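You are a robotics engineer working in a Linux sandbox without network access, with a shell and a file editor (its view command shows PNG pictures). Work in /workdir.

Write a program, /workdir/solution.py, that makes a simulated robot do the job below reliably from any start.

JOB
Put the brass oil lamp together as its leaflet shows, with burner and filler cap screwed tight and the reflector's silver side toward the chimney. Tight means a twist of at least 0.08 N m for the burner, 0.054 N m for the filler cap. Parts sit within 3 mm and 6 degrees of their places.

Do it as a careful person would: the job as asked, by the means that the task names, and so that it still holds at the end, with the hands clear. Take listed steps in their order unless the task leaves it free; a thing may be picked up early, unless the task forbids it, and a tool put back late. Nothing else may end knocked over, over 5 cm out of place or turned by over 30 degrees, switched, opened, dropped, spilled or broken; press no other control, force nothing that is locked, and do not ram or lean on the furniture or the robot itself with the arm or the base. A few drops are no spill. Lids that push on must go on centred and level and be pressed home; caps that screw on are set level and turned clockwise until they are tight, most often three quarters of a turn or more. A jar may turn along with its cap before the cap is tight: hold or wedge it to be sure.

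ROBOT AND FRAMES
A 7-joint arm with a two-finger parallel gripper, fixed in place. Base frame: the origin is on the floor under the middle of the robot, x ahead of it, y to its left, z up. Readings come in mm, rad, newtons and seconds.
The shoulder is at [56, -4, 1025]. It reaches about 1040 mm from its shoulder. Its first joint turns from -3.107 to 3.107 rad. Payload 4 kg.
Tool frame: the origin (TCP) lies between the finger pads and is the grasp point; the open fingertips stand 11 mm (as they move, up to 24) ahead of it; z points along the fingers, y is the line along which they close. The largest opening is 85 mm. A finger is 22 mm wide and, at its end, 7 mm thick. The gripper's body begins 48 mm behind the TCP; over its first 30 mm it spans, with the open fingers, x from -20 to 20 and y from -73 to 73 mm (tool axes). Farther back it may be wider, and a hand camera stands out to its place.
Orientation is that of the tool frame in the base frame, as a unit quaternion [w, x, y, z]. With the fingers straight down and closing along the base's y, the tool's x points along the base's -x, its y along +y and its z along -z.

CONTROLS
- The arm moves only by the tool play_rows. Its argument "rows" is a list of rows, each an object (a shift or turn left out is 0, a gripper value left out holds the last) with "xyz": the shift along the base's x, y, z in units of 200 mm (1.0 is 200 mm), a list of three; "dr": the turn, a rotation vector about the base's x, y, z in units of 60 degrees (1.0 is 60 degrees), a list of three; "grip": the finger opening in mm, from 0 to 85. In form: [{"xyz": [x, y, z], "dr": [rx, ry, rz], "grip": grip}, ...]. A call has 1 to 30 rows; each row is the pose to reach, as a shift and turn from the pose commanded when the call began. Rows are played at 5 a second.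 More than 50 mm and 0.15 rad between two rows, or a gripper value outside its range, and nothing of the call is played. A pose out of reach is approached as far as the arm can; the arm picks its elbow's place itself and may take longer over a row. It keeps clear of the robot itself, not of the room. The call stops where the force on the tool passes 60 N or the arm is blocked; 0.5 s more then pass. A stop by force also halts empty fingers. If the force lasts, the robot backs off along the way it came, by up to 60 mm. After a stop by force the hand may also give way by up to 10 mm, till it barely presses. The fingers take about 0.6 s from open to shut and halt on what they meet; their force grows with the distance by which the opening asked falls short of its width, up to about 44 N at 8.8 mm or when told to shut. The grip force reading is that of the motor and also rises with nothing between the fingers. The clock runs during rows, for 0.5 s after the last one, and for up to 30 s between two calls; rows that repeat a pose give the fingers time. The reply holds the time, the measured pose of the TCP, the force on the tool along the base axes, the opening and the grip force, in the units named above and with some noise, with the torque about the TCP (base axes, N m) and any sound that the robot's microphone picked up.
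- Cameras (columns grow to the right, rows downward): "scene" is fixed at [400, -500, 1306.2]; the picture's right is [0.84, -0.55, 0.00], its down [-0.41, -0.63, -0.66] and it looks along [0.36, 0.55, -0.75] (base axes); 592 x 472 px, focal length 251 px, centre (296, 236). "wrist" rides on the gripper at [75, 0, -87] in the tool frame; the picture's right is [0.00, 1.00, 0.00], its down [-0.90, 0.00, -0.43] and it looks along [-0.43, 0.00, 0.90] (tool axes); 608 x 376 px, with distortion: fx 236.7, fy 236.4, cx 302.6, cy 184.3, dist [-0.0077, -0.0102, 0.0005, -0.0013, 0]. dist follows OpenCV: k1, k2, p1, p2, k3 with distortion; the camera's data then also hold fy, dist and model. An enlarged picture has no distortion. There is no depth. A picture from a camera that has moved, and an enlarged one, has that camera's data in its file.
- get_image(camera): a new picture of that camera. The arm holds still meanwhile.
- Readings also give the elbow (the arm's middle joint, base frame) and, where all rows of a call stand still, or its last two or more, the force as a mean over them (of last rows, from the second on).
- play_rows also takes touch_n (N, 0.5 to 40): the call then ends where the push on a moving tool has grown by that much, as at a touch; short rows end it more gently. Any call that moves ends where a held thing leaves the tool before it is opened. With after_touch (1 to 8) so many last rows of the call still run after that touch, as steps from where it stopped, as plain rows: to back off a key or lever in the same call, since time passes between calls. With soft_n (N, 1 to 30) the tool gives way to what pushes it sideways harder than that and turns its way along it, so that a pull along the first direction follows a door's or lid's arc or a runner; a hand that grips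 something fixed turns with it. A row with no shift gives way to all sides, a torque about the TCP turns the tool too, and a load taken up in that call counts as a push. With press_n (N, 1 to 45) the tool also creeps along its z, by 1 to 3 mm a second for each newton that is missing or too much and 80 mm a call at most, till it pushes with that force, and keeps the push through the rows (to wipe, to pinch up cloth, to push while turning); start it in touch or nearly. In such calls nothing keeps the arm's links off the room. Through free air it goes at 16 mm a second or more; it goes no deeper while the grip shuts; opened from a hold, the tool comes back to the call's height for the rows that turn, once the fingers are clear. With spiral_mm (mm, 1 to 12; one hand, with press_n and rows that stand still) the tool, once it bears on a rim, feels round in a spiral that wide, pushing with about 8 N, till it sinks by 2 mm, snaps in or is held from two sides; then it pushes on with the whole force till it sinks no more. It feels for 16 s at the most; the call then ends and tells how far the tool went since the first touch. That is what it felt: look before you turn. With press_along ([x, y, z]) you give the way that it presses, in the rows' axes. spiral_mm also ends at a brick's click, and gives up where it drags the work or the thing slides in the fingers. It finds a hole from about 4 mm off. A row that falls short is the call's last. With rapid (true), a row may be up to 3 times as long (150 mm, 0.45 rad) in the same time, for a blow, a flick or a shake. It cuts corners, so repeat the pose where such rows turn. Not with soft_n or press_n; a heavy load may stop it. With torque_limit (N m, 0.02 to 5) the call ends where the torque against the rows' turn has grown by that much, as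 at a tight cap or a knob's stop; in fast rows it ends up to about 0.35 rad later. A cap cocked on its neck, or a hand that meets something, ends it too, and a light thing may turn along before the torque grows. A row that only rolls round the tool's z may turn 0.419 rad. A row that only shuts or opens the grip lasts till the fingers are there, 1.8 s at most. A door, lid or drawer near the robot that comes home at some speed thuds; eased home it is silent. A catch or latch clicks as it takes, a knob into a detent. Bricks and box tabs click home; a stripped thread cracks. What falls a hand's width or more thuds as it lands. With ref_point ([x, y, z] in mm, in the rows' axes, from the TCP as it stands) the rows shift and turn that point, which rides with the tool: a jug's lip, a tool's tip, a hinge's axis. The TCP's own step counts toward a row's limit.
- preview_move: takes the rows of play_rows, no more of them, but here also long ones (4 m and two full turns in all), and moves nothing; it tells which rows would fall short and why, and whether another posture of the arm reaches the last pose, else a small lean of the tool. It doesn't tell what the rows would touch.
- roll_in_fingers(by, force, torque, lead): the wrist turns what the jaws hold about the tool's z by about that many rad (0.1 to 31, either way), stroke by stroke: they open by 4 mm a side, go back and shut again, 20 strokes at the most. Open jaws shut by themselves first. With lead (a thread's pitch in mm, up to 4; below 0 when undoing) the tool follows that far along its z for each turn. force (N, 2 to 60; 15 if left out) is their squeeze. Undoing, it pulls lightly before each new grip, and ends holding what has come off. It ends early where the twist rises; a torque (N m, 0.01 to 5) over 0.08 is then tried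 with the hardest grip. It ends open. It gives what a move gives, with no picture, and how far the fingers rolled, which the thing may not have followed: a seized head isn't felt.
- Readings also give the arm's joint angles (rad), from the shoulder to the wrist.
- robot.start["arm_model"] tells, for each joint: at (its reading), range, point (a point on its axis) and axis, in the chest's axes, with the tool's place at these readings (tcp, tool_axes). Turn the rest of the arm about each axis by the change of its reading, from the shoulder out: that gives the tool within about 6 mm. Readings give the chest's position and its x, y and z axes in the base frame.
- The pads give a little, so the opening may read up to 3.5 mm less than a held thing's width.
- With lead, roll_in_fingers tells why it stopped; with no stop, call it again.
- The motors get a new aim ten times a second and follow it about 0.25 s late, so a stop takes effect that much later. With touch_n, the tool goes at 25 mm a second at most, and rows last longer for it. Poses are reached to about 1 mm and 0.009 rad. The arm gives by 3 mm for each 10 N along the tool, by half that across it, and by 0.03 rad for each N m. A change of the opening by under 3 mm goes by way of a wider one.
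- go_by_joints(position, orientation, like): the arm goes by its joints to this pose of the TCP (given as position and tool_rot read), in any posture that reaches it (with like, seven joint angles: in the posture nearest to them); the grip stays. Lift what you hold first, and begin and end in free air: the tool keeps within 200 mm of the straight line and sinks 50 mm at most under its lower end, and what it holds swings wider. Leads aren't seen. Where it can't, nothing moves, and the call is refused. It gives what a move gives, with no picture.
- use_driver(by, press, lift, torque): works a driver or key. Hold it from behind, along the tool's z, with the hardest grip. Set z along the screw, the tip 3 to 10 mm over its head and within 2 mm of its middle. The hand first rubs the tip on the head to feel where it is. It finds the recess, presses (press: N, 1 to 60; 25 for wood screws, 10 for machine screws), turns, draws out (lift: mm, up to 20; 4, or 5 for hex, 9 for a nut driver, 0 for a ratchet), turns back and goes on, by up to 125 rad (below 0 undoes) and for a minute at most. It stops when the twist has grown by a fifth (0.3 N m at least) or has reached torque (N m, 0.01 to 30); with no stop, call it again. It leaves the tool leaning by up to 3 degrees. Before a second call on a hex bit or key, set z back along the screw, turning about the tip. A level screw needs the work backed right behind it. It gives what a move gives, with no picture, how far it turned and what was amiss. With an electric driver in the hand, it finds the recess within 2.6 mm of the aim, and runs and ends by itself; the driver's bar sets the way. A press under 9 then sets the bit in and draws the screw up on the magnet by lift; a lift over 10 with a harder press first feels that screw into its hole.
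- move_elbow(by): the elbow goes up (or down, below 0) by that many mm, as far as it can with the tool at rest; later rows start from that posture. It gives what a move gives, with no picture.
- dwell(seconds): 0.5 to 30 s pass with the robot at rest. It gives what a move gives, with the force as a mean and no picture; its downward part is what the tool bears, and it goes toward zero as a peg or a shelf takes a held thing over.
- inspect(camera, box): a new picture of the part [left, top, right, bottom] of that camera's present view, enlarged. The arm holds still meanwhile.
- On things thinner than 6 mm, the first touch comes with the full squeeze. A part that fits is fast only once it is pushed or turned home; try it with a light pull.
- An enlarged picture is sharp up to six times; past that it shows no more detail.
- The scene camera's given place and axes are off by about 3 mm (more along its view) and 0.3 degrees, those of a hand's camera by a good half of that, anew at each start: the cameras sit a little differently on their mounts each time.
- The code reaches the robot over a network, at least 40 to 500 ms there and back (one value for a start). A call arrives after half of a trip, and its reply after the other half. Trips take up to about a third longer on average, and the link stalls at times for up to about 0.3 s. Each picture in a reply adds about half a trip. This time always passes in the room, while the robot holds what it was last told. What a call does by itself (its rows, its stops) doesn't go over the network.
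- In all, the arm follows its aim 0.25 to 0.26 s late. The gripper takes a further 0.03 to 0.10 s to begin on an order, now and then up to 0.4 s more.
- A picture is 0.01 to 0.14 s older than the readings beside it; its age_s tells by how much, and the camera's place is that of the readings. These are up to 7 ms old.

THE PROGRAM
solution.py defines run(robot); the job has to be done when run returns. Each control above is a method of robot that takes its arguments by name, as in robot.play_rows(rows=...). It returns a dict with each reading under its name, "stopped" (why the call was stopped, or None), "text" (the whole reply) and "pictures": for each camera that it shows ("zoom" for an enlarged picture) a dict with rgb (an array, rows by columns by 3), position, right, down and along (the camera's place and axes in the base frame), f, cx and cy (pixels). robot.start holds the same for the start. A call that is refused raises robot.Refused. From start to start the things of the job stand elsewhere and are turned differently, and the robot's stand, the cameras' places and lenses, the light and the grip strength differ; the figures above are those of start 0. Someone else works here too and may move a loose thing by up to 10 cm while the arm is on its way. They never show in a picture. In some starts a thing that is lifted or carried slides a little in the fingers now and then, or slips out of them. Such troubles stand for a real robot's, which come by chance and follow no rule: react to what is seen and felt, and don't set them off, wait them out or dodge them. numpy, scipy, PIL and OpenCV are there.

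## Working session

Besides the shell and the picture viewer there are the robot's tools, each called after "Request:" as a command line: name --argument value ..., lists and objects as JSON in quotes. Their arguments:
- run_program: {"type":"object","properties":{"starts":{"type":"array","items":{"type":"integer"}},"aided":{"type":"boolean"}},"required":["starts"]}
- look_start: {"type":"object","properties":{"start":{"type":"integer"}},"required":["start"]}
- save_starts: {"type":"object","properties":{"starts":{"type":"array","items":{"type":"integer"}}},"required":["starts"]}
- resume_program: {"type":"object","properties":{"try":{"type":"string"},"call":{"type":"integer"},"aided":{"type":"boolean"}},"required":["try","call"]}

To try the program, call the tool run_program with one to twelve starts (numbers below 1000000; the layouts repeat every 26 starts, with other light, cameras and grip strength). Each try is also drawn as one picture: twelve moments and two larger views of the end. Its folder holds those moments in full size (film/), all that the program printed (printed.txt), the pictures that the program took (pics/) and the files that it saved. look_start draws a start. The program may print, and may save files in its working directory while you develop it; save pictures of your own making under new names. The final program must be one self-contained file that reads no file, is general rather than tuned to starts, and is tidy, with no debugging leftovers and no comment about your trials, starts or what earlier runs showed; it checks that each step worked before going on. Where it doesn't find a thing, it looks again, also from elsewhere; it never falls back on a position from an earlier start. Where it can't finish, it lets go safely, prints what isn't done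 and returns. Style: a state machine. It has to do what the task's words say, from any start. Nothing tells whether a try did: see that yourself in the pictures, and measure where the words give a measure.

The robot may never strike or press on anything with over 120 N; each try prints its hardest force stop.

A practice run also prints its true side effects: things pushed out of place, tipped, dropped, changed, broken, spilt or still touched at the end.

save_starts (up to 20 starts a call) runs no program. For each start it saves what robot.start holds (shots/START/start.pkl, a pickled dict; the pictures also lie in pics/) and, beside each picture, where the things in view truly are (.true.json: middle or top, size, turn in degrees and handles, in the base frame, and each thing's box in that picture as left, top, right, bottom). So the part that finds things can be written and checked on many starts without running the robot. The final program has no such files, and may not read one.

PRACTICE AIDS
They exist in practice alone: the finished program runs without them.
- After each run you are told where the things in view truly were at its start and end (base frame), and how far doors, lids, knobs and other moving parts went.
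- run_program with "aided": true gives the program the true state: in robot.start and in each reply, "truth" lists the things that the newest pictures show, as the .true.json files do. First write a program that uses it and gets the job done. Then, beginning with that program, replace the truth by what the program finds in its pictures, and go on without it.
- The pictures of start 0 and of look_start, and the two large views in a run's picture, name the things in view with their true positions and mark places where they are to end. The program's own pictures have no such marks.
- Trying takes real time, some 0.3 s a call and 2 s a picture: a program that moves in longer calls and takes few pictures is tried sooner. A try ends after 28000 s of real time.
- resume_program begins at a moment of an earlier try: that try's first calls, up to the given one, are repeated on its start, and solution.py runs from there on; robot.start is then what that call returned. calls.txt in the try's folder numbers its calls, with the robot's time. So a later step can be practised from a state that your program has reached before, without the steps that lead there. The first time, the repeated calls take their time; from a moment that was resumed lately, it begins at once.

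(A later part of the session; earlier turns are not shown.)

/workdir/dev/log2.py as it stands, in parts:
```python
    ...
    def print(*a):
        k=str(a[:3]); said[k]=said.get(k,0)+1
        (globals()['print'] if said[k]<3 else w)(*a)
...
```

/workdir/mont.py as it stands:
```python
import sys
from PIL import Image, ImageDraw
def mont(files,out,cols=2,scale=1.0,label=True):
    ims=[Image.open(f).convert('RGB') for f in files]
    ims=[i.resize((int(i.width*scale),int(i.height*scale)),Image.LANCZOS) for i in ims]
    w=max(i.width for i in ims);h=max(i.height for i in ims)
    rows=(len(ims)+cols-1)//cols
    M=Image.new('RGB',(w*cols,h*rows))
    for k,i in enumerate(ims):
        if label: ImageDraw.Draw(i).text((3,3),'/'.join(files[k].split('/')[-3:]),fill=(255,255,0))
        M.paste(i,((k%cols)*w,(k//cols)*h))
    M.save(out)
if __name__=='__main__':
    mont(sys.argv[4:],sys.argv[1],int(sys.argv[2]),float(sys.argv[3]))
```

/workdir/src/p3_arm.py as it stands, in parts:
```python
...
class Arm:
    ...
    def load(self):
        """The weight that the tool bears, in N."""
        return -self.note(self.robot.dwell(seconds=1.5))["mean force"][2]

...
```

Request:
run_program --starts '[95,96,97,98,99,100,101,102,103,104,105,106]'

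```text
start 95: the program ran to its end; ended at 743 s after 302 calls; force stops 0; side effects: none; picture: runs/047_start95/film.png
truly, at the start (base frame, mm): lamp base middle [695.0, -83.0, 777.0], turned 180.0 degrees; round wick middle [629.0, 80.0, 767.0], turned -94.0 degrees; flame dome middle [463.0, -119.0, 757.0], turned -1.0 degrees; round reflector middle [679.0, 77.0, 803.0], turned -94.0 degrees; glass chimney middle [672.0, -258.0, 822.0], turned 9.0 degrees; filler cap middle [478.0, -251.0, 747.0], turned 152.0 degrees; burner middle [477.0, 11.0, 762.0], turned 63.0 degrees; brown mailer left front ear middle [511.0, -555.0, 741.0], turned to -0.0 degrees (shut 90.0, open 0.0); brown mailer left inner wall middle [580.0, -494.0, 741.0], turned to -0.0 degrees (shut 90.0, open 0.0); brown mailer left wall top middle [580.0, -520.0, 741.0], turned to -0.0 degrees (shut 90.0, open 0.0)
truly, at the end (base frame, mm): lamp base middle [696.0, -82.0, 777.0], turned 178.0 degrees; round wick middle [696.0, -82.0, 832.0], turned 98.0 degrees; flame dome middle [695.0, -82.0, 844.0], turned 13.0 degrees; round reflector middle [694.0, -124.0, 855.0], turned 178.0 degrees; glass chimney middle [696.0, -83.0, 910.0], turned 22.0 degrees; filler cap middle [736.0, -72.0, 803.0], turned -32.0 degrees; burner middle [696.0, -82.0, 820.0], turned -74.0 degrees; oil lamp leaflet middle [894.0, -55.0, 873.0], turned -96.0 degrees; lamp parts block middle [623.0, 81.0, 751.0], turned -94.0 degrees
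truly, parts that move: brown mailer left front ear turns from 90 (shut) to 0 (open) degrees: -0 at the start, -0 to -0 on the way, -0 at the end; brown mailer left inner wall turns from 90 (shut) to 0 (open) degrees: -0 at the start, -0 to -0 on the way, -0 at the end; brown mailer left wall top turns from 90 (shut) to 0 (open) degrees: -0 at the start, -0 to -0 on the way, -0 at the end; brown mailer left outer wall turns from 90 (shut) to 0 (open) degrees: -0 at the start, -0 to -0 on the way, -0 at the end; brown mailer left back ear turns from 90 (shut) to 0 (open) degrees: 0 at the start, 0 to 0 on the way, 0 at the end; brown mailer left lid wing turns from 90 (shut) to 0 (open) degrees: 0 at the start, 0 to 0 on the way, 0 at the end; brown mailer front wall turns from 90 (shut) to 0 (open) degrees: 0 at the start, 0 to 0 on the way, 0 at the end
The lamp is assembled.

start 96: the program ran to its end; ended at 1029 s after 398 calls; force stops 0; side effects: none; picture: runs/047_start96/film.png
truly, at the start (base frame, mm): lamp base middle [674.0, -108.0, 777.0], turned 49.0 degrees; round wick middle [623.0, 79.0, 767.0], turned -85.0 degrees; flame dome middle [720.0, -293.0, 757.0], turned -122.0 degrees; round reflector middle [673.0, 83.0, 803.0], turned -85.0 degrees; glass chimney middle [501.0, -439.0, 822.0], turned 150.0 degrees; filler cap middle [591.0, -313.0, 747.0], turned 105.0 degrees; burner middle [744.0, 58.0, 762.0], turned -75.0 degrees; lamp parts block middle [618.0, 79.0, 751.0], turned -85.0 degrees
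truly, at the end (base frame, mm): lamp base middle [676.0, -109.0, 777.0], turned 48.0 degrees; round wick middle [675.0, -110.0, 832.0], turned 112.0 degrees; flame dome middle [675.0, -110.0, 844.0], turned -105.0 degrees; round reflector middle [645.0, -82.0, 855.0], turned 48.0 degrees; glass chimney middle [675.0, -110.0, 910.0], turned -177.0 degrees; filler cap middle [658.0, -147.0, 803.0], turned -109.0 degrees; burner middle [676.0, -109.0, 820.0], turned 153.0 degrees; oil lamp leaflet middle [935.0, -169.0, 873.0], turned -83.0 degrees; lamp parts block middle [616.0, 79.0, 751.0], turned -85.0 degrees
truly, parts that move: brown mailer left inner wall turns from 90 (shut) to 0 (open) degrees: -0 at the start, -0 to -0 on the way, -0 at the end; brown mailer left wall top turns from 90 (shut) to 0 (open) degrees: -0 at the start, -0 to -0 on the way, -0 at the end; brown mailer left outer wall turns from 90 (shut) to 0 (open) degrees: -0 at the start, -0 to -0 on the way, -0 at the end; brown mailer left front ear turns from 90 (shut) to 0 (open) degrees: -0 at the start, -0 to -0 on the way, -0 at the end; brown mailer left back ear turns from 90 (shut) to 0 (open) degrees: 0 at the start, 0 to 0 on the way, 0 at the end; brown mailer front wall turns from 90 (shut) to 0 (open) degrees: 0 at the start, 0 to 0 on the way, 0 at the end; brown mailer left lid wing turns from 90 (shut) to 0 (open) degrees: 0 at the start, 0 to 0 on the way, 0 at the end; blender speed dial turns from 0 (shut) to 120 (open) degrees: 0 at the start, 0 to 0 on the way, 0 at the end
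The lamp is assembled.

start 97: the program ran to its end; ended at 680 s after 284 calls; force stops 0; side effects: none; picture: runs/047_start97/film.png
truly, at the start (base frame, mm): lamp base middle [517.0, -134.0, 777.0], turned 178.0 degrees; round wick middle [538.0, 72.0, 767.0], turned -97.0 degrees; flame dome middle [541.0, -24.0, 757.0], turned 143.0 degrees; round reflector middle [588.0, 66.0, 803.0], turned -97.0 degrees; glass chimney middle [646.0, -201.0, 822.0], turned -68.0 degrees; filler cap middle [512.0, -387.0, 747.0], turned 93.0 degrees; burner middle [686.0, -79.0, 762.0], turned -149.0 degrees; lamp parts block middle [533.0, 72.0, 751.0], turned -97.0 degrees
truly, at the end (base frame, mm): lamp base middle [517.0, -133.0, 777.0], turned 178.0 degrees; round wick middle [517.0, -132.0, 832.0], turned 81.0 degrees; flame dome middle [518.0, -133.0, 844.0], turned -160.0 degrees; round reflector middle [516.0, -174.0, 855.0], turned 178.0 degrees; glass chimney middle [518.0, -133.0, 910.0], turned -70.0 degrees; filler cap middle [558.0, -123.0, 803.0], turned -71.0 degrees; burner middle [517.0, -133.0, 820.0], turned 74.0 degrees; lamp parts block middle [531.0, 72.0, 751.0], turned -97.0 degrees
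truly, parts that move: brown mailer left inner wall turns from 90 (shut) to 0 (open) degrees: -0 at the start, -0 to -0 on the way, -0 at the end; brown mailer left wall top turns from 90 (shut) to 0 (open) degrees: -0 at the start, -0 to -0 on the way, -0 at the end; brown mailer left outer wall turns from 90 (shut) to 0 (open) degrees: -0 at the start, -0 to -0 on the way, -0 at the end; brown mailer left front ear turns from 90 (shut) to 0 (open) degrees: -0 at the start, -0 to -0 on the way, -0 at the end; brown mailer left back ear turns from 90 (shut) to 0 (open) degrees: 0 at the start, 0 to 0 on the way, 0 at the end; brown mailer left lid wing turns from 90 (shut) to 0 (open) degrees: 0 at the start, 0 to 0 on the way, 0 at the end; brown mailer front wall turns from 90 (shut) to 0 (open) degrees: 0 at the start, 0 to 0 on the way, 0 at the end
The lamp is assembled.

start 98: the program ran to its end; ended at 1909 s after 724 calls; force stops 0; side effects: none; picture: runs/047_start98/film.png
truly, at the start (base frame, mm): lamp base middle [658.0, -99.0, 777.0], turned -130.0 degrees; round wick middle [591.0, 84.0, 767.0], turned -68.0 degrees; flame dome middle [702.0, -241.0, 757.0], turned -128.0 degrees; round reflector middle [638.0, 103.0, 803.0], turned -68.0 degrees; glass chimney middle [507.0, -280.0, 822.0], turned -179.0 degrees; filler cap middle [691.0, -334.0, 747.0], turned -103.0 degrees; burner middle [499.0, 116.0, 762.0], turned 22.0 degrees; lamp parts block middle [587.0, 83.0, 751.0], turned -68.0 degrees
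truly, at the end (base frame, mm): lamp base middle [659.0, -99.0, 777.0], turned -131.0 degrees; round wick middle [659.0, -99.0, 832.0], turned 71.0 degrees; flame dome middle [658.0, -99.0, 844.0], turned -123.0 degrees; round reflector middle [491.0, -547.0, 747.0], turned -168.0 degrees; glass chimney middle [507.0, -280.0, 822.0], turned -179.0 degrees; burner middle [659.0, -99.0, 820.0], turned -5.0 degrees; painted rose tin middle [690.0, -395.0, 751.0], turned 0.0 degrees; brown mailer left inner wall middle [580.0, -494.0, 742.0], turned to 0.0 degrees (shut 90.0, open 0.0); brown mailer left wall top middle [580.0, -520.0, 742.0], turned to -0.0 degrees (shut 90.0, open 0.0); brown mailer left front ear middle [511.0, -556.0, 741.0], turned to -0.0 degrees (shut 90.0, open 0.0); brown mailer left outer wall middle [580.0, -548.0, 742.0], turned to 0.0 degrees (shut 90.0, open 0.0); brown mailer left back ear middle [649.0, -556.0, 742.0], turned to -0.0 degrees (shut 90.0, open 0.0)
truly, parts that move: brown mailer left inner wall turns from 90 (shut) to 0 (open) degrees: -0 at the start, -0 to -0 on the way, 0 at the end; brown mailer left wall top turns from 90 (shut) to 0 (open) degrees: -0 at the start, -0 to -0 on the way, -0 at the end; brown mailer left outer wall turns from 90 (shut) to 0 (open) degrees: -0 at the start, -0 to -0 on the way, 0 at the end; brown mailer left back ear turns from 90 (shut) to 0 (open) degrees: 0 at the start, 0 to 0 on the way, -0 at the end; brown mailer left front ear turns from 90 (shut) to 0 (open) degrees: -0 at the start, -0 to -0 on the way, -0 at the end; brown mailer left lid wing turns from 90 (shut) to 0 (open) degrees: 0 at the start, 0 to 0 on the way, 0 at the end; brown mailer back wall turns from 90 (shut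) to 0 (open) degrees: -0 at the start, -0 to -0 on the way, -0 at the end; brown mailer lid turns from 90 (shut) to 0 (open) degrees: -0 at the start, -0 to -0 on the way, -0 at the end
Not done: reflector, chimney (the reflector was not found).

start 99: the program ran to its end; ended at 724 s after 290 calls; force stops 0; side effects: none; picture: runs/047_start99/film.png
truly, at the start (base frame, mm): lamp base middle [640.0, -193.0, 777.0], turned -4.0 degrees; round wick middle [584.0, -44.0, 767.0], turned -104.0 degrees; flame dome middle [499.0, -370.0, 757.0], turned 136.0 degrees; round reflector middle [633.0, -56.0, 803.0], turned -104.0 degrees; glass chimney middle [517.0, -282.0, 822.0], turned -54.0 degrees; filler cap middle [710.0, -30.0, 747.0], turned -75.0 degrees; burner middle [484.0, -153.0, 762.0], turned -2.0 degrees
truly, at the end (base frame, mm): lamp base middle [641.0, -193.0, 777.0], turned -4.0 degrees; round wick middle [641.0, -193.0, 832.0], turned 85.0 degrees; flame dome middle [641.0, -194.0, 844.0], turned 176.0 degrees; round reflector middle [645.0, -153.0, 855.0], turned -4.0 degrees; glass chimney middle [641.0, -193.0, 910.0], turned -54.0 degrees; filler cap middle [600.0, -202.0, 803.0], turned -168.0 degrees; burner middle [641.0, -193.0, 820.0], turned -127.0 degrees; oil lamp leaflet middle [888.0, -185.0, 873.0], turned -77.0 degrees; lamp parts block middle [577.0, -42.0, 751.0], turned -104.0 degrees
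truly, parts that move: brown mailer left inner wall turns from 90 (shut) to 0 (open) degrees: -0 at the start, -0 to -0 on the way, -0 at the end; brown mailer left wall top turns from 90 (shut) to 0 (open) degrees: -0 at the start, -0 to -0 on the way, -0 at the end; brown mailer left front ear turns from 90 (shut) to 0 (open) degrees: -0 at the start, -0 to -0 on the way, -0 at the end; brown mailer left outer wall turns from 90 (shut) to 0 (open) degrees: -0 at the start, -0 to -0 on the way, -0 at the end; brown mailer left back ear turns from 90 (shut) to 0 (open) degrees: 0 at the start, 0 to 0 on the way, 0 at the end; brown mailer left lid wing turns from 90 (shut) to 0 (open) degrees: 0 at the start, 0 to 0 on the way, 0 at the end; brown mailer front wall turns from 90 (shut) to 0 (open) degrees: 0 at the start, 0 to 0 on the way, 0 at the end
The lamp is assembled.

start 100: the program ran to its end; ended at 733 s after 324 calls; force stops 0; side effects: none; picture: runs/047_start100/film.png
truly, at the start (base frame, mm): lamp base middle [616.0, -192.0, 777.0], turned 157.0 degrees; round wick middle [630.0, 25.0, 767.0], turned -59.0 degrees; flame dome middle [685.0, -319.0, 757.0], turned -12.0 degrees; round reflector middle [673.0, 51.0, 803.0], turned -59.0 degrees; glass chimney middle [565.0, -394.0, 822.0], turned -55.0 degrees; filler cap middle [481.0, -393.0, 747.0], turned -13.0 degrees; burner middle [461.0, -99.0, 762.0], turned -47.0 degrees; lamp parts block middle [626.0, 22.0, 751.0], turned -59.0 degrees
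truly, at the end (base frame, mm): lamp base middle [616.0, -192.0, 777.0], turned 156.0 degrees; round wick middle [616.0, -193.0, 832.0], turned 55.0 degrees; flame dome middle [617.0, -192.0, 844.0], turned -7.0 degrees; round reflector middle [600.0, -230.0, 855.0], turned 156.0 degrees; glass chimney middle [617.0, -191.0, 910.0], turned -35.0 degrees; filler cap middle [658.0, -197.0, 803.0], turned -127.0 degrees; burner middle [616.0, -192.0, 820.0], turned -71.0 degrees; lamp parts block middle [625.0, 22.0, 751.0], turned -59.0 degrees; oil lamp leaflet middle [928.0, -148.0, 873.0], turned -82.0 degrees; painted rose tin middle [690.0, -445.0, 751.0], turned 0.0 degrees
truly, parts that move: brown mailer left inner wall turns from 90 (shut) to 0 (open) degrees: -0 at the start, -0 to -0 on the way, -0 at the end; brown mailer left wall top turns from 90 (shut) to 0 (open) degrees: -0 at the start, -0 to -0 on the way, -0 at the end; brown mailer left outer wall turns from 90 (shut) to 0 (open) degrees: -0 at the start, -0 to -0 on the way, -0 at the end; brown mailer left back ear turns from 90 (shut) to 0 (open) degrees: 0 at the start, 0 to 0 on the way, 0 at the end; brown mailer left front ear turns from 90 (shut) to 0 (open) degrees: -0 at the start, -0 to -0 on the way, -0 at the end; brown mailer front wall turns from 90 (shut) to 0 (open) degrees: 0 at the start, 0 to 0 on the way, 0 at the end; brown mailer left lid wing turns from 90 (shut) to 0 (open) degrees: 0 at the start, 0 to 0 on the way, 0 at the end
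The lamp is assembled.

start 101: the program ran to its end; ended at 792 s after 345 calls; force stops 0; side effects: none; picture: runs/047_start101/film.png
truly, at the start (base frame, mm): lamp base middle [588.0, -58.0, 777.0], turned 10.0 degrees; round wick middle [615.0, 104.0, 767.0], turned -67.0 degrees; flame dome middle [428.0, -249.0, 757.0], turned -13.0 degrees; round reflector middle [661.0, 124.0, 803.0], turned -67.0 degrees; glass chimney middle [445.0, -27.0, 822.0], turned -61.0 degrees; filler cap middle [686.0, -164.0, 747.0], turned -43.0 degrees; burner middle [469.0, -144.0, 762.0], turned -162.0 degrees; lamp parts block middle [610.0, 102.0, 751.0], turned -67.0 degrees; blender middle [860.0, 460.0, 975.0], turned 90.0 degrees
truly, at the end (base frame, mm): lamp base middle [589.0, -57.0, 777.0], turned 9.0 degrees; round wick middle [588.0, -57.0, 832.0], turned 59.0 degrees; flame dome middle [589.0, -57.0, 844.0], turned 12.0 degrees; round reflector middle [582.0, -17.0, 855.0], turned 9.0 degrees; glass chimney middle [590.0, -57.0, 910.0], turned -82.0 degrees; filler cap middle [551.0, -76.0, 803.0], turned 41.0 degrees; burner middle [589.0, -57.0, 820.0], turned 87.0 degrees; lamp parts block middle [610.0, 102.0, 751.0], turned -67.0 degrees; oil lamp leaflet middle [891.0, -75.0, 873.0], turned -89.0 degrees
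truly, parts that move: brown mailer left inner wall turns from 90 (shut) to 0 (open) degrees: -0 at the start, -0 to -0 on the way, -0 at the end; brown mailer left wall top turns from 90 (shut) to 0 (open) degrees: -0 at the start, -0 to -0 on the way, -0 at the end; brown mailer left back ear turns from 90 (shut) to 0 (open) degrees: 0 at the start, 0 to 0 on the way, 0 at the end; brown mailer left outer wall turns from 90 (shut) to 0 (open) degrees: -0 at the start, -0 to -0 on the way, -0 at the end; brown mailer left lid wing turns from 90 (shut) to 0 (open) degrees: 0 at the start, 0 to 0 on the way, 0 at the end; brown mailer left front ear turns from 90 (shut) to 0 (open) degrees: -0 at the start, -0 to -0 on the way, -0 at the end; brown mailer front wall turns from 90 (shut) to 0 (open) degrees: 0 at the start, 0 to 0 on the way, 0 at the end
The lamp is assembled.

start 102: the program ran to its end; ended at 807 s after 303 calls; force stops 0; side effects: none; picture: runs/047_start102/film.png
truly, at the start (base frame, mm): lamp base middle [642.0, -140.0, 777.0], turned 99.0 degrees; round wick middle [571.0, 102.0, 767.0], turned -88.0 degrees; flame dome middle [637.0, -30.0, 757.0], turned -150.0 degrees; round reflector middle [622.0, 104.0, 803.0], turned -88.0 degrees; glass chimney middle [502.0, -368.0, 822.0], turned 150.0 degrees; filler cap middle [599.0, -298.0, 747.0], turned 70.0 degrees; burner middle [482.0, -228.0, 762.0], turned -154.0 degrees; lamp parts block middle [566.0, 101.0, 751.0], turned -88.0 degrees
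truly, at the end (base frame, mm): lamp base middle [643.0, -140.0, 777.0], turned 99.0 degrees; round wick middle [644.0, -140.0, 832.0], turned 87.0 degrees; flame dome middle [643.0, -141.0, 844.0], turned -111.0 degrees; round reflector middle [603.0, -147.0, 855.0], turned 99.0 degrees; glass chimney middle [643.0, -140.0, 910.0], turned -170.0 degrees; filler cap middle [662.0, -178.0, 803.0], turned -146.0 degrees; burner middle [643.0, -140.0, 820.0], turned -175.0 degrees; oil lamp leaflet middle [892.0, -106.0, 873.0], turned -87.0 degrees; lamp parts block middle [565.0, 101.0, 751.0], turned -87.0 degrees; painted rose tin middle [690.0, -395.0, 751.0], turned 0.0 degrees
truly, parts that move: brown mailer left inner wall turns from 90 (shut) to 0 (open) degrees: -0 at the start, -0 to -0 on the way, -0 at the end; brown mailer left wall top turns from 90 (shut) to 0 (open) degrees: -0 at the start, -0 to -0 on the way, -0 at the end; brown mailer left outer wall turns from 90 (shut) to 0 (open) degrees: -0 at the start, -0 to -0 on the way, -0 at the end; brown mailer left back ear turns from 90 (shut) to 0 (open) degrees: 0 at the start, 0 to 0 on the way, 0 at the end; brown mailer left front ear turns from 90 (shut) to 0 (open) degrees: -0 at the start, -0 to -0 on the way, -0 at the end; brown mailer left lid wing turns from 90 (shut) to 0 (open) degrees: 0 at the start, 0 to 0 on the way, 0 at the end; brown mailer front wall turns from 90 (shut) to 0 (open) degrees: 0 at the start, 0 to 0 on the way, 0 at the end
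The lamp is assembled.

start 103: the program ran to its end; ended at 696 s after 295 calls; force stops 0; side effects: none; picture: runs/047_start103/film.png
truly, at the start (base frame, mm): lamp base middle [563.0, -122.0, 777.0], turned -25.0 degrees; round wick middle [604.0, 52.0, 767.0], turned -80.0 degrees; flame dome middle [715.0, -167.0, 757.0], turned -40.0 degrees; round reflector middle [653.0, 61.0, 803.0], turned -80.0 degrees; glass chimney middle [614.0, -393.0, 822.0], turned 43.0 degrees; filler cap middle [755.0, -243.0, 747.0], turned 52.0 degrees; burner middle [743.0, 34.0, 762.0], turned -108.0 degrees; lamp parts block middle [599.0, 51.0, 751.0], turned -80.0 degrees
truly, at the end (base frame, mm): lamp base middle [563.0, -121.0, 777.0], turned -25.0 degrees; round wick middle [563.0, -121.0, 832.0], turned 45.0 degrees; flame dome middle [562.0, -121.0, 844.0], turned -35.0 degrees; round reflector middle [581.0, -84.0, 855.0], turned -25.0 degrees; glass chimney middle [563.0, -120.0, 910.0], turned 63.0 degrees; filler cap middle [522.0, -115.0, 803.0], turned 60.0 degrees; burner middle [563.0, -121.0, 820.0], turned -146.0 degrees; lamp parts block middle [599.0, 51.0, 751.0], turned -80.0 degrees
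truly, parts that move: brown mailer left inner wall turns from 90 (shut) to 0 (open) degrees: -0 at the start, -0 to -0 on the way, -0 at the end; brown mailer left wall top turns from 90 (shut) to 0 (open) degrees: -0 at the start, -0 to -0 on the way, -0 at the end; brown mailer left back ear turns from 90 (shut) to 0 (open) degrees: 0 at the start, 0 to 0 on the way, 0 at the end; brown mailer left outer wall turns from 90 (shut) to 0 (open) degrees: -0 at the start, -0 to -0 on the way, -0 at the end; brown mailer left lid wing turns from 90 (shut) to 0 (open) degrees: 0 at the start, 0 to 0 on the way, 0 at the end; brown mailer left front ear turns from 90 (shut) to 0 (open) degrees: -0 at the start, -0 to -0 on the way, -0 at the end; brown mailer front wall turns from 90 (shut) to 0 (open) degrees: 0 at the start, 0 to 0 on the way, 0 at the end
The lamp is assembled.

start 104: the program ran to its end; ended at 776 s after 331 calls; force stops 0; side effects: none; picture: runs/047_start104/film.png
truly, at the start (base frame, mm): lamp base middle [659.0, -172.0, 777.0], turned -73.0 degrees; round wick middle [630.0, 26.0, 767.0], turned -94.0 degrees; flame dome middle [583.0, -472.0, 757.0], turned 56.0 degrees; round reflector middle [680.0, 23.0, 803.0], turned -94.0 degrees; glass chimney middle [641.0, -304.0, 822.0], turned -102.0 degrees; filler cap middle [661.0, -370.0, 747.0], turned -9.0 degrees; burner middle [565.0, 30.0, 775.0], turned -94.0 degrees
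truly, at the end (base frame, mm): lamp base middle [660.0, -172.0, 777.0], turned -74.0 degrees; round wick middle [660.0, -172.0, 832.0], turned 86.0 degrees; flame dome middle [659.0, -172.0, 844.0], turned 89.0 degrees; round reflector middle [700.0, -161.0, 855.0], turned -74.0 degrees; glass chimney middle [659.0, -171.0, 910.0], turned -119.0 degrees; filler cap middle [638.0, -137.0, 803.0], turned 142.0 degrees; burner middle [660.0, -172.0, 820.0], turned -157.0 degrees; lamp parts block middle [625.0, 26.0, 751.0], turned -94.0 degrees; oil lamp leaflet middle [939.0, -235.0, 873.0], turned -93.0 degrees
truly, parts that move: brown mailer left inner wall turns from 90 (shut) to 0 (open) degrees: -0 at the start, -0 to -0 on the way, -0 at the end; brown mailer left wall top turns from 90 (shut) to 0 (open) degrees: -0 at the start, -0 to -0 on the way, -0 at the end; brown mailer left front ear turns from 90 (shut) to 0 (open) degrees: -0 at the start, -0 to -0 on the way, -0 at the end; brown mailer left outer wall turns from 90 (shut) to 0 (open) degrees: -0 at the start, -0 to -0 on the way, -0 at the end; brown mailer left back ear turns from 90 (shut) to 0 (open) degrees: 0 at the start, 0 to 0 on the way, 0 at the end; brown mailer left lid wing turns from 90 (shut) to 0 (open) degrees: 0 at the start, 0 to 0 on the way, 0 at the end; brown mailer front wall turns from 90 (shut) to 0 (open) degrees: 0 at the start, 0 to 0 on the way, 0 at the end
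The lamp is assembled.

start 105: the program ran to its end; ended at 698 s after 305 calls; force stops 0; side effects: none; picture: runs/047_start105/film.png
truly, at the start (base frame, mm): lamp base middle [636.0, -9.0, 777.0], turned -87.0 degrees; round wick middle [643.0, 147.0, 767.0], turned -96.0 degrees; flame dome middle [484.0, -236.0, 757.0], turned 66.0 degrees; round reflector middle [693.0, 142.0, 803.0], turned -96.0 degrees; glass chimney middle [692.0, -127.0, 822.0], turned -95.0 degrees; filler cap middle [594.0, -225.0, 747.0], turned 46.0 degrees; burner middle [484.0, -18.0, 762.0], turned 108.0 degrees; lamp parts block middle [638.0, 148.0, 751.0], turned -96.0 degrees
truly, at the end (base frame, mm): lamp base middle [636.0, -9.0, 777.0], turned -88.0 degrees; round wick middle [636.0, -8.0, 832.0], turned 100.0 degrees; flame dome middle [637.0, -8.0, 844.0], turned 99.0 degrees; round reflector middle [677.0, -7.0, 855.0], turned -88.0 degrees; glass chimney middle [637.0, -9.0, 910.0], turned -120.0 degrees; filler cap middle [623.0, 31.0, 803.0], turned -150.0 degrees; burner middle [636.0, -9.0, 820.0], turned 64.0 degrees; lamp parts block middle [638.0, 148.0, 751.0], turned -96.0 degrees; oil lamp leaflet middle [943.0, 14.0, 873.0], turned -98.0 degrees
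truly, parts that move: brown mailer left inner wall turns from 90 (shut) to 0 (open) degrees: -0 at the start, -0 to -0 on the way, -0 at the end; brown mailer left wall top turns from 90 (shut) to 0 (open) degrees: -0 at the start, -0 to -0 on the way, -0 at the end; brown mailer left outer wall turns from 90 (shut) to 0 (open) degrees: -0 at the start, -0 to -0 on the way, -0 at the end; brown mailer left back ear turns from 90 (shut) to 0 (open) degrees: 0 at the start, 0 to 0 on the way, 0 at the end; brown mailer left front ear turns from 90 (shut) to 0 (open) degrees: -0 at the start, -0 to -0 on the way, -0 at the end; brown mailer left lid wing turns from 90 (shut) to 0 (open) degrees: 0 at the start, 0 to 0 on the way, 0 at the end; brown mailer back wall turns from 90 (shut) to 0 (open) degrees: -0 at the start, -0 to -0 on the way, -0 at the end; brown mailer front wall turns from 90 (shut) to 0 (open) degrees: 0 at the start, 0 to 0 on the way, 0 at the end
The lamp is assembled.

start 106: the program ran to its end; ended at 919 s after 368 calls; force stops 0; side effects: none; picture: runs/047_start106/film.png
truly, at the start (base frame, mm): lamp base middle [674.0, -223.0, 777.0], turned -130.0 degrees; round wick middle [652.0, 57.0, 767.0], turned -93.0 degrees; flame dome middle [633.0, -93.0, 757.0], turned -78.0 degrees; round reflector middle [703.0, 54.0, 803.0], turned -93.0 degrees; glass chimney middle [524.0, -257.0, 822.0], turned 111.0 degrees; filler cap middle [492.0, -45.0, 747.0], turned 110.0 degrees; burner middle [542.0, -65.0, 762.0], turned 146.0 degrees; lamp parts block middle [647.0, 57.0, 751.0], turned -93.0 degrees
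truly, at the end (base frame, mm): lamp base middle [662.0, -219.0, 777.0], turned -131.0 degrees; round wick middle [663.0, -219.0, 832.0], turned 75.0 degrees; flame dome middle [663.0, -218.0, 844.0], turned -89.0 degrees; round reflector middle [693.0, -246.0, 855.0], turned -131.0 degrees; glass chimney middle [662.0, -217.0, 910.0], turned 152.0 degrees; filler cap middle [680.0, -181.0, 803.0], turned 72.0 degrees; burner middle [662.0, -219.0, 820.0], turned 92.0 degrees; painted rose tin middle [690.0, -395.0, 751.0], turned 0.0 degrees; oil lamp leaflet middle [903.0, -63.0, 873.0], turned -81.0 degrees; lamp parts block middle [646.0, 57.0, 751.0], turned -93.0 degrees
truly, parts that move: brown mailer left inner wall turns from 90 (shut) to 0 (open) degrees: -0 at the start, -0 to -0 on the way, -0 at the end; brown mailer left wall top turns from 90 (shut) to 0 (open) degrees: -0 at the start, -0 to -0 on the way, -0 at the end; brown mailer left outer wall turns from 90 (shut) to 0 (open) degrees: -0 at the start, -0 to -0 on the way, -0 at the end; brown mailer left back ear turns from 90 (shut) to 0 (open) degrees: 0 at the start, 0 to 0 on the way, 0 at the end; brown mailer left front ear turns from 90 (shut) to 0 (open) degrees: -0 at the start, -0 to -0 on the way, -0 at the end; brown mailer left lid wing turns from 90 (shut) to 0 (open) degrees: 0 at the start, 0 to 0 on the way, 0 at the end; brown mailer front wall turns from 90 (shut) to 0 (open) degrees: 0 at the start, 0 to 0 on the way, 0 at the end
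The lamp is assembled.
```

```bash
cd /workdir && python - <<'E'
import glob
from mont import mont
for s in range(95,107):
    calls=[l.split() for l in open(f'runs/047_start{s}/calls.txt')]
    print(s,''.join({'play_rows':'.','inspect':'i','dwell':'D','go_by_joints':'G'}[l[3]] for l in calls[33:]))
r='runs/047_start98'
calls=[l.split() for l in open(r+'/calls.txt')]
print('G',[(l[0],l[1]) for l in calls if l[3]=='go_by_joints'],'D',[l[0] for l in calls if l[3]=='dwell'])
print([l[0] for l in calls if l[3]=='inspect'])
E
```

```text
95 ..i..iD......iii...........i............i.........i.............i..i....i..iD..D...iii.........i..........i..........i............i.i....i..iD..D...iii........i.i....i...iD....iii.............i.i.....i..iD..D...iii..iii.............i.i...i..iD.....iii.............i.i..
96 ...i...iD.....iii................i.............i.............i.i....i...iD..D......Gi.i.i.i..i.i.i..i....i....iD..D....iii.......i..............i..............i............i.............i.i.....i.......iD..D...iii........i.i....i...iD....iii..........i..i.....i....i....i...iD..D...iii........i.i...i....iD..D...iii...........i..i...i..iD.....iii.............i..i..
97 ..i..iD......iii...........i.........i............i.i....i...iD..D...iii.............i...........i...........i.............i.i....i..iD..D...iii.............i..i.....i..iD....iii.......i.i....i...iD..D...iii.........i..i...i...iD.....iii.........i.i..
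98 ..i...iD........G.i.i.i.i..i.i.i.i....i....i...iD..............Gi.i.i..i..i.i.i.i....i...iD............G.i.i.i.i..i.i..i..i....i..i....i...Gi.i.i.i..i.i.i.i....i..iD....iii...........i..........i............i.i.....i...iD..D....iii............i...........i...........i..............i.i....i...iD..D...iii........i.i....i..iD....iii.......i.i.....i..iD..D..iii..iii.............iii...iii..iii...iii..iii.........iii...iii...iii...iii...iii...iii...iii...iii...iii..iii...iii...iii...iii...iii...iii...iii...iii.....iii........i.i...Gi.i.i.i..i.i.i.i.....G.i.i.i.i..i.i.i.i.....G.i.i.i.i..i.i.i.i.....G.i.i.i.i..i.i.i..i.....Gi.i.i.i..i.i.i.i.....Gi.i.i.i..i..i.i..i.....G.i.i.i.i..i.i.i.i....
99 ....i..iD.....iii..........i...........i..........i............i...i....i..iD..D...iii.........i............i............i...........i.i....i..iD..D...iii........i.i....i..iD.....iii........i.i.....i..iD..D..iii..iii.......i.i...i..iD.....iii.........i..i..
100 ...i......iD......iii.................i............i.........i............i.i....i...iD..D...iii................i...........i...........i............i.i....i..iD..D...iii.............i.i....i....iD....iii...........i.i....i..iD..D....iii.............i.i...i...iD......iii...............i.i..
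101 .i....i......iD....iii...............i..........i...............i.............i...i....i.......iD..D..iii................i...........i............i................i.i.....i..iD..D...iii.............i.i....i...iD....iii............i..i....i..iD..D..iii................iii........i..i...i...iD.....iii........i.i..
102 i....i...iD.....iii.............i............i............i.i....i...iD..D....iii............i............i...........i............i.i.....i..iD..D...iii..............i.i....i.....iD....iii.........i.i....i...iD..D...iii...........i.i...i....iD.....iii.............i.i..
103 i....i...iD....iii........i...........i...........i............i.i....i.....iD..D....iii...........i...........i...........i...........i.i....i...iD..D...iii.......i.i....i...iD....iii..........i.i....i....iD..D..iii.............i.i...i...iD....iii........i..i..
104 ...i.......iD......iii.................i...........i............i.i....i.....iD..D...iii.............i............i...........i.............i..i.....i...iD..D...iii.......i.i....i....iD.....iii.............i.i.....i..iD..D...iii...iii.......iii...............i..i...i..iD....iii..............i..i..
105 ...i....iD.....iii...........i...........i..............i.i....i....iD..D....iii................i..........i.............i............i.i.....i..iD..D...iii............i.i....i.....iD....iii.............i.i.....i..iD..D...iii..........i.i...i...iD.....iii............i.i..
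106 ....i..iD....iii.............i...........i.................i.i....i...Gi.i..i.i..i.i..i.i....i.....iD..D....iii...iii...........i..i.....i...........i..........i...........i.............i.i.....i..iD..D...iii.........i.i....i..iD....iii.......i.i...i........i....i...iD..D...iii..........i.i...i......iD....iii..iii...............i.i..
G [('2', '9.9'), ('50', '164.4'), ('97', '295.9'), ('137', '408.0'), ('173', '500.4'), ('565', '1447.5'), ('587', '1512.2'), ('610', '1578.7'), ('633', '1645.0'), ('657', '1712.9'), ('679', '1778.4'), ('703', '1846.7')] D ['41', '82', '124', '198', '254', '257', '328', '331', '357', '384', '387']
['3', '5', '7', '9', '12', '14', '16', '18', '22', '25', '28', '31', '36', '40', '52', '54', '56', '58', '61', '63', '65', '67', '72', '77', '81', '98', '100', '102', '105', '108', '110', '112', '114', '119', '123', '139', '141', '143', '145', '148', '150', '153', '156', '161', '164', '169', '174', '176', '178', '180', '183', '185', '187', '189', '194', '197', '203', '204', '205', '217', '228', '241', '243', '249', '253', '262', '263', '264', '277', '289', '301', '316', '318', '323', '327', '335', '336', '337', '346', '348', '353', '356', '362', '363', '364', '372', '374', '380', '383', '390', '391', '392', '395', '396', '397', '411', '412', '413', '417', '418', '419', '422', '423', '424', '428', '429', '430', '433', '434', '435', '445', '446', '447', '451', '452', '453', '457', '458', '459', '463', '464', '465', '469', '470', '471', '475', '476', '477', '481', '482', '483', '487', '488', '489', '493', '494', '495', '498', '499', '500', '504', '505', '506', '510', '511', '512', '516', '517', '518', '522', '523', '524', '528', '529', '530', '534', '535', '536', '540', '541', '542', '548', '549', '550', '559', '561', '566', '568', '570', '572', '575',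 '577', '579', '581', '589', '591', '593', '595', '598', '600', '602', '604', '612', '614', '616', '618', '621', '623', '625', '627', '635', '637', '639', '641', '644', '646', '648', '651', '658', '660', '662', '664', '667', '669', '671', '673', '680', '682', '684', '686', '689', '692', '694', '697', '705', '707', '709', '711', '714', '716', '718', '720']
```

View /workdir/runs/047_start98/film.png

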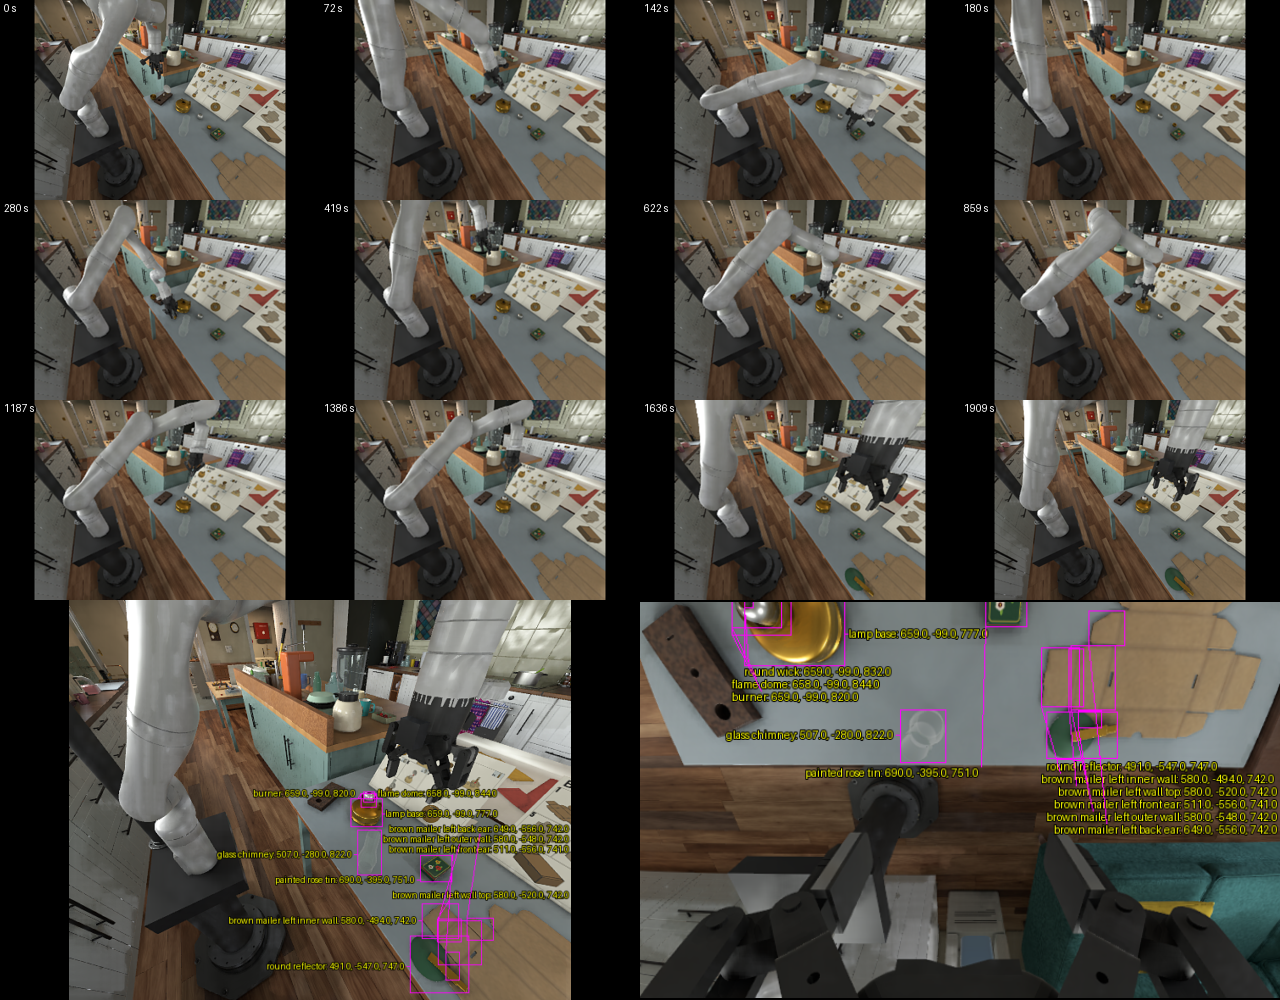

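```bash
cd /workdir && python - <<'E'
import glob,json
from mont import mont
r='runs/047_start98'
calls=[l.split() for l in open(r+'/calls.txt')]
ins=[int(l[0]) for l in calls if l[3]=='inspect']
pics=dict(zip(ins,sorted(glob.glob(r+'/pics/*_zoom.png'))))
sel=[391,392,396,397,412,413,418,419,434,435,446,447,488,489,541,542,549,550,559,561]
mont([pics[n] for n in sel],'/tmp/m.png',4,0.55)
for n in ins:
    if 383<=n<=561:
        d=json.load(open(pics[n][:-3]+'json'))
        if n in (383,391,396,412,418,423,429,434,446,452,458,464,470,541,549,559): print(n,calls[n-1][1],pics[n][-12:],d['position'],d['along'],d['f'])
print([(l[0],l[1]) for l in calls[548:566]])
E
```

```text
383 1041.5 426_zoom.png [665.8, 32.9, 937.1] [-0.1634, 0.396, -0.9036] 415.4
391 1057.5 434_zoom.png [677.2, -141.0, 1054.8] [0.2792, 0.3205, -0.9051] 439.0
396 1068.9 440_zoom.png [671.1, -134.7, 1082.1] [0.2602, 0.2945, -0.9195] 531.7
412 1101.8 456_zoom.png [677.1, -140.1, 1078.5] [0.2816, 0.3242, -0.9031] 523.3
418 1114.9 462_zoom.png [658.0, -126.5, 1084.4] [0.1999, 0.2341, -0.9515] 534.8
423 1125.1 468_zoom.png [672.6, -134.7, 1057.9] [0.2437, 0.2569, -0.9353] 444.2
429 1138.2 474_zoom.png [660.0, -125.4, 1075.9] [0.1979, 0.2157, -0.9562] 501.8
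434 1150.6 479_zoom.png [677.6, -142.3, 1054.4] [0.287, 0.3105, -0.9062] 439.0
446 1176.9 491_zoom.png [678.2, -143.1, 1054.6] [0.2876, 0.311, -0.9059] 438.8
452 1191.9 498_zoom.png [639.9, -169.6, 1095.3] [0.1586, 0.1789, -0.971] 567.2
458 1203.4 504_zoom.png [658.9, -127.5, 1070.2] [0.1927, 0.2147, -0.9575] 481.4
464 1214.7 510_zoom.png [659.0, -125.9, 1066.9] [0.1846, 0.204, -0.9614] 460.3
470 1226.0 516_zoom.png [666.9, -128.7, 1060.8] [0.215, 0.2337, -0.9483] 446.2
541 1389.1 590_zoom.png [654.8, -130.6, 1083.0] [0.1742, 0.1948, -0.9653] 522.9
549 1408.3 598_zoom.png [650.4, -173.3, 1083.5] [0.1596, 0.1705, -0.9723] 519.8
559 1431.1 608_zoom.png [709.4, -200.2, 1049.8] [-0.1015, 0.4168, -0.9033] 733.0
[('549', '1408.3'), ('550', '1408.8'), ('551', '1416.7'), ('552', '1418.4'), ('553', '1420.2'), ('554', '1422.0'), ('555', '1423.7'), ('556', '1425.1'), ('557', '1428.7'), ('558', '1430.8'), ('559', '1431.1'), ('560', '1436.6'), ('561', '1436.9'), ('562', '1439.6'), ('563', '1442.4'), ('564', '1446.2'), ('565', '1447.5'), ('566', '1447.8')]
```

View /tmp/m.png

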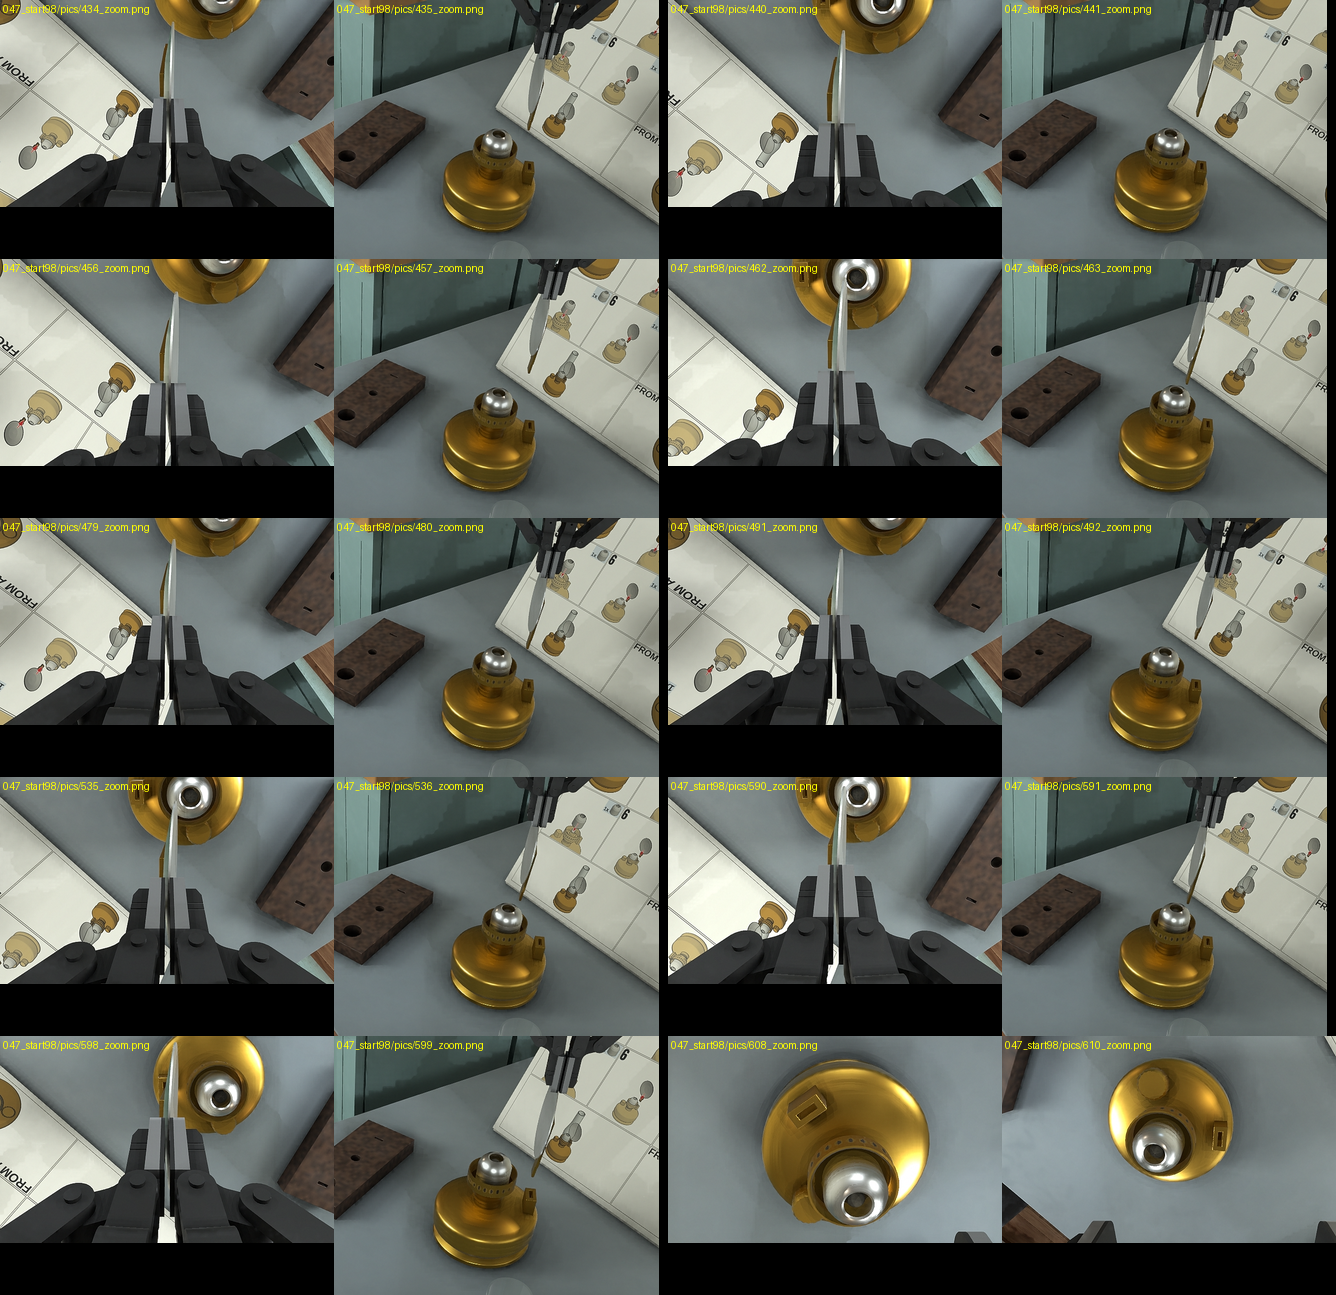

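```bash
cd /workdir && cat > dev/edge.py <<'E'
import glob,json,re,numpy as np,sys
def info(r):
    calls=[l.split() for l in open(r+'/calls.txt')]
    ins=[int(l[0]) for l in calls if l[3]=='inspect']
    pics=dict(zip(ins,sorted(glob.glob(r+'/pics/*_zoom.png'))))
    sc=json.load(open(r+'/pics/000_scene.json'))
    trip=[n for n in ins if n-1 in pics and n-2 in pics]
    # held triples after the third weighing pair
    D=[int(l[0]) for l in calls if l[3]=='dwell']
    pairs=[b for a,b in zip(D,D[1:]) if b-a==3]
    last=pairs[-1]; nxt=min([d for d in D if d>last]+[9999])
    T=[n for n in trip if last<n<nxt]
    return pics,sc,T
if __name__=='__main__':
  rows=[]
  for r in sorted(glob.glob('runs/04[237]_*')):
    try: pics,sc,T=info(r); w=json.load(open(pics[T[0]-1][:-3]+'json'))
    except Exception as e: continue
    n=np.array(w['right']); p=np.array(w['position'])+170*np.array(w['along']); s=np.array(sc['position'])-p
    rows.append((abs(np.degrees(np.arcsin(n@s/np.linalg.norm(s)))),r,len(T),np.round(sc['position']),np.degrees(np.arcsin(s[2]/np.linalg.norm(s)))))
  for a,r,n,p,e in sorted(rows,key=lambda x:x[0]): print(f'{a:5.1f} {r[5:]} looks {n} cam {p} elev {e:.0f}')
E
python dev/edge.py; grep -h "held reflector" runs/042_*/log.txt | cut -c1-120
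```

```text
  1.5 043_start86 looks 1 cam [ 400. -650. 1307.] elev 32
  4.5 047_start102 looks 1 cam [ 400.  650. 1307.] elev 28
  6.4 043_start93 looks 5 cam [ 400.  650. 1467.] elev 38
  8.4 047_start98 looks 25 cam [ 220. -500. 1307.] elev 32
 10.0 047_start96 looks 1 cam [ 400. -500. 1307.] elev 43
 14.1 043_start92 looks 3 cam [ 220. -500. 1467.] elev 41
 16.6 047_start106 looks 1 cam [ 220. -500. 1307.] elev 40
 17.2 042_start54 looks 2 cam [ 220. -500. 1307.] elev 40
 18.5 043_start87 looks 3 cam [ 220. -650. 1467.] elev 39
 21.9 043_start88 looks 2 cam [ 400.  500. 1467.] elev 41
 25.5 042_start58 looks 1 cam [ 220. -500. 1467.] elev 46
 25.6 043_start84 looks 1 cam [ 220. -500. 1467.] elev 46
 27.1 042_start76 looks 1 cam [  50.  500. 1467.] elev 35
 28.8 047_start97 looks 1 cam [ 220. -500. 1467.] elev 54
 30.3 047_start105 looks 1 cam [ 220. -650. 1467.] elev 37
 31.8 042_start73 looks 1 cam [ 400. -500. 1467.] elev 55
 32.0 047_start99 looks 2 cam [ 400. -500. 1467.] elev 55
 32.5 047_start104 looks 3 cam [ 400. -650. 1466.] elev 47
 34.1 042_start82 looks 1 cam [ 220. -650. 1467.] elev 38
 35.1 047_start100 looks 1 cam [  50. -500. 1467.] elev 44
 37.1 043_start90 looks 1 cam [ 220. -650. 1307.] elev 32
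 37.2 047_start101 looks 2 cam [ 220. -500. 1307.] elev 36
 37.5 043_start94 looks 1 cam [ 400.  500. 1467.] elev 49
 39.3 042_start53 looks 1 cam [ 220. -500. 1307.] elev 33
 39.9 042_start78 looks 4 cam [ 400. -500. 1306.] elev 44
 41.3 042_start64 looks 1 cam [  50.  500. 1467.] elev 32
 42.8 047_start103 looks 1 cam [ 220. -500. 1467.] elev 46
 48.8 043_start83 looks 1 cam [  50. -650. 1467.] elev 34
 49.7 043_start91 looks 1 cam [ 400. -650. 1467.] elev 40
 51.6 047_start95 looks 2 cam [ 400.  500. 1307.] elev 31
 52.6 042_start59 looks 1 cam [ 400.  500. 1467.] elev 36
 53.9 043_start89 looks 1 cam [ 220.  500. 1467.] elev 35
 56.1 042_start66 looks 1 cam [  50.  500. 1307.] elev 26
 56.2 043_start85 looks 1 cam [ 220.  500. 1467.] elev 34
 63.2 042_start71 looks 2 cam [ 400.  650. 1307.] elev 26
## held reflector 0.76 [0.77, 0.69] d [-0.5 -0.4  4.5] tilt 0.4 
## held reflector 0.74 [0.78, 0.62] d [-1.1 -0.9  6.9] tilt 0.9 
## held reflector 0.76 [0.78, 0.67] d [-0.3  0.1  0.5] tilt 0.1 
## held reflector 0.78 [0.76, 0.71] d [ 0.8 -0.2  0. ] tilt 0.3 
## held reflector 0.72 [0.78, 0.57] d [-0.4 -0.1  0. ] tilt 0.7 
## held reflector 0.78 [0.79, 0.68] d [-0.3  0.2 -0. ] tilt 0.4 
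## held reflector 0.78 [0.78, 0.69] d [ 0.6 -0.1  0. ] tilt 0.2 
## held reflector 0.74 [0.78, 0.65] d [ 0.3 -0.3  7.2] tilt 0.5 
## held reflector 0.77 [0.79, 0.69] d [-0.4 -0.   0.4] tilt 0.1 
## held reflector 0.79 [0.8, 0.72] d [-0.6 -0.1 -0.6] tilt 0.2 
## held reflector 0.74 [0.78, 0.66] d [-1.  -0.4  3.7] tilt 0.3 
## held reflector 0.76 [0.74, 0.71] d [ 0.2 -1.   6.5] tilt 0.9 
## held reflector 0.77 [0.77, 0.72] d [-0.1 -0.1 -0.2] tilt 0.0 
## held reflector 0.77 [0.77, 0.71] d [-0.6 -0.9  8. ] tilt 1.0 
## held reflector 0.79 [0.79, 0.72] d [-0.3 -0.3  0.4] tilt 0.2 
## held reflector 0.80 [0.76, 0.74] d [0.6 0.7 0. ] tilt 0.2 
```

Request:
save_starts --starts '[98,93,92,87,104,101,99]'

```text
shots/98: start.pkl, pics/000_scene.true.json, pics/000_wrist.true.json
shots/93: start.pkl, pics/000_scene.true.json, pics/000_wrist.true.json
shots/92: start.pkl, pics/000_scene.true.json, pics/000_wrist.true.json
shots/87: start.pkl, pics/000_scene.true.json, pics/000_wrist.true.json
shots/104: start.pkl, pics/000_scene.true.json, pics/000_wrist.true.json
shots/101: start.pkl, pics/000_scene.true.json, pics/000_wrist.true.json
shots/99: start.pkl, pics/000_scene.true.json, pics/000_wrist.true.json
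```

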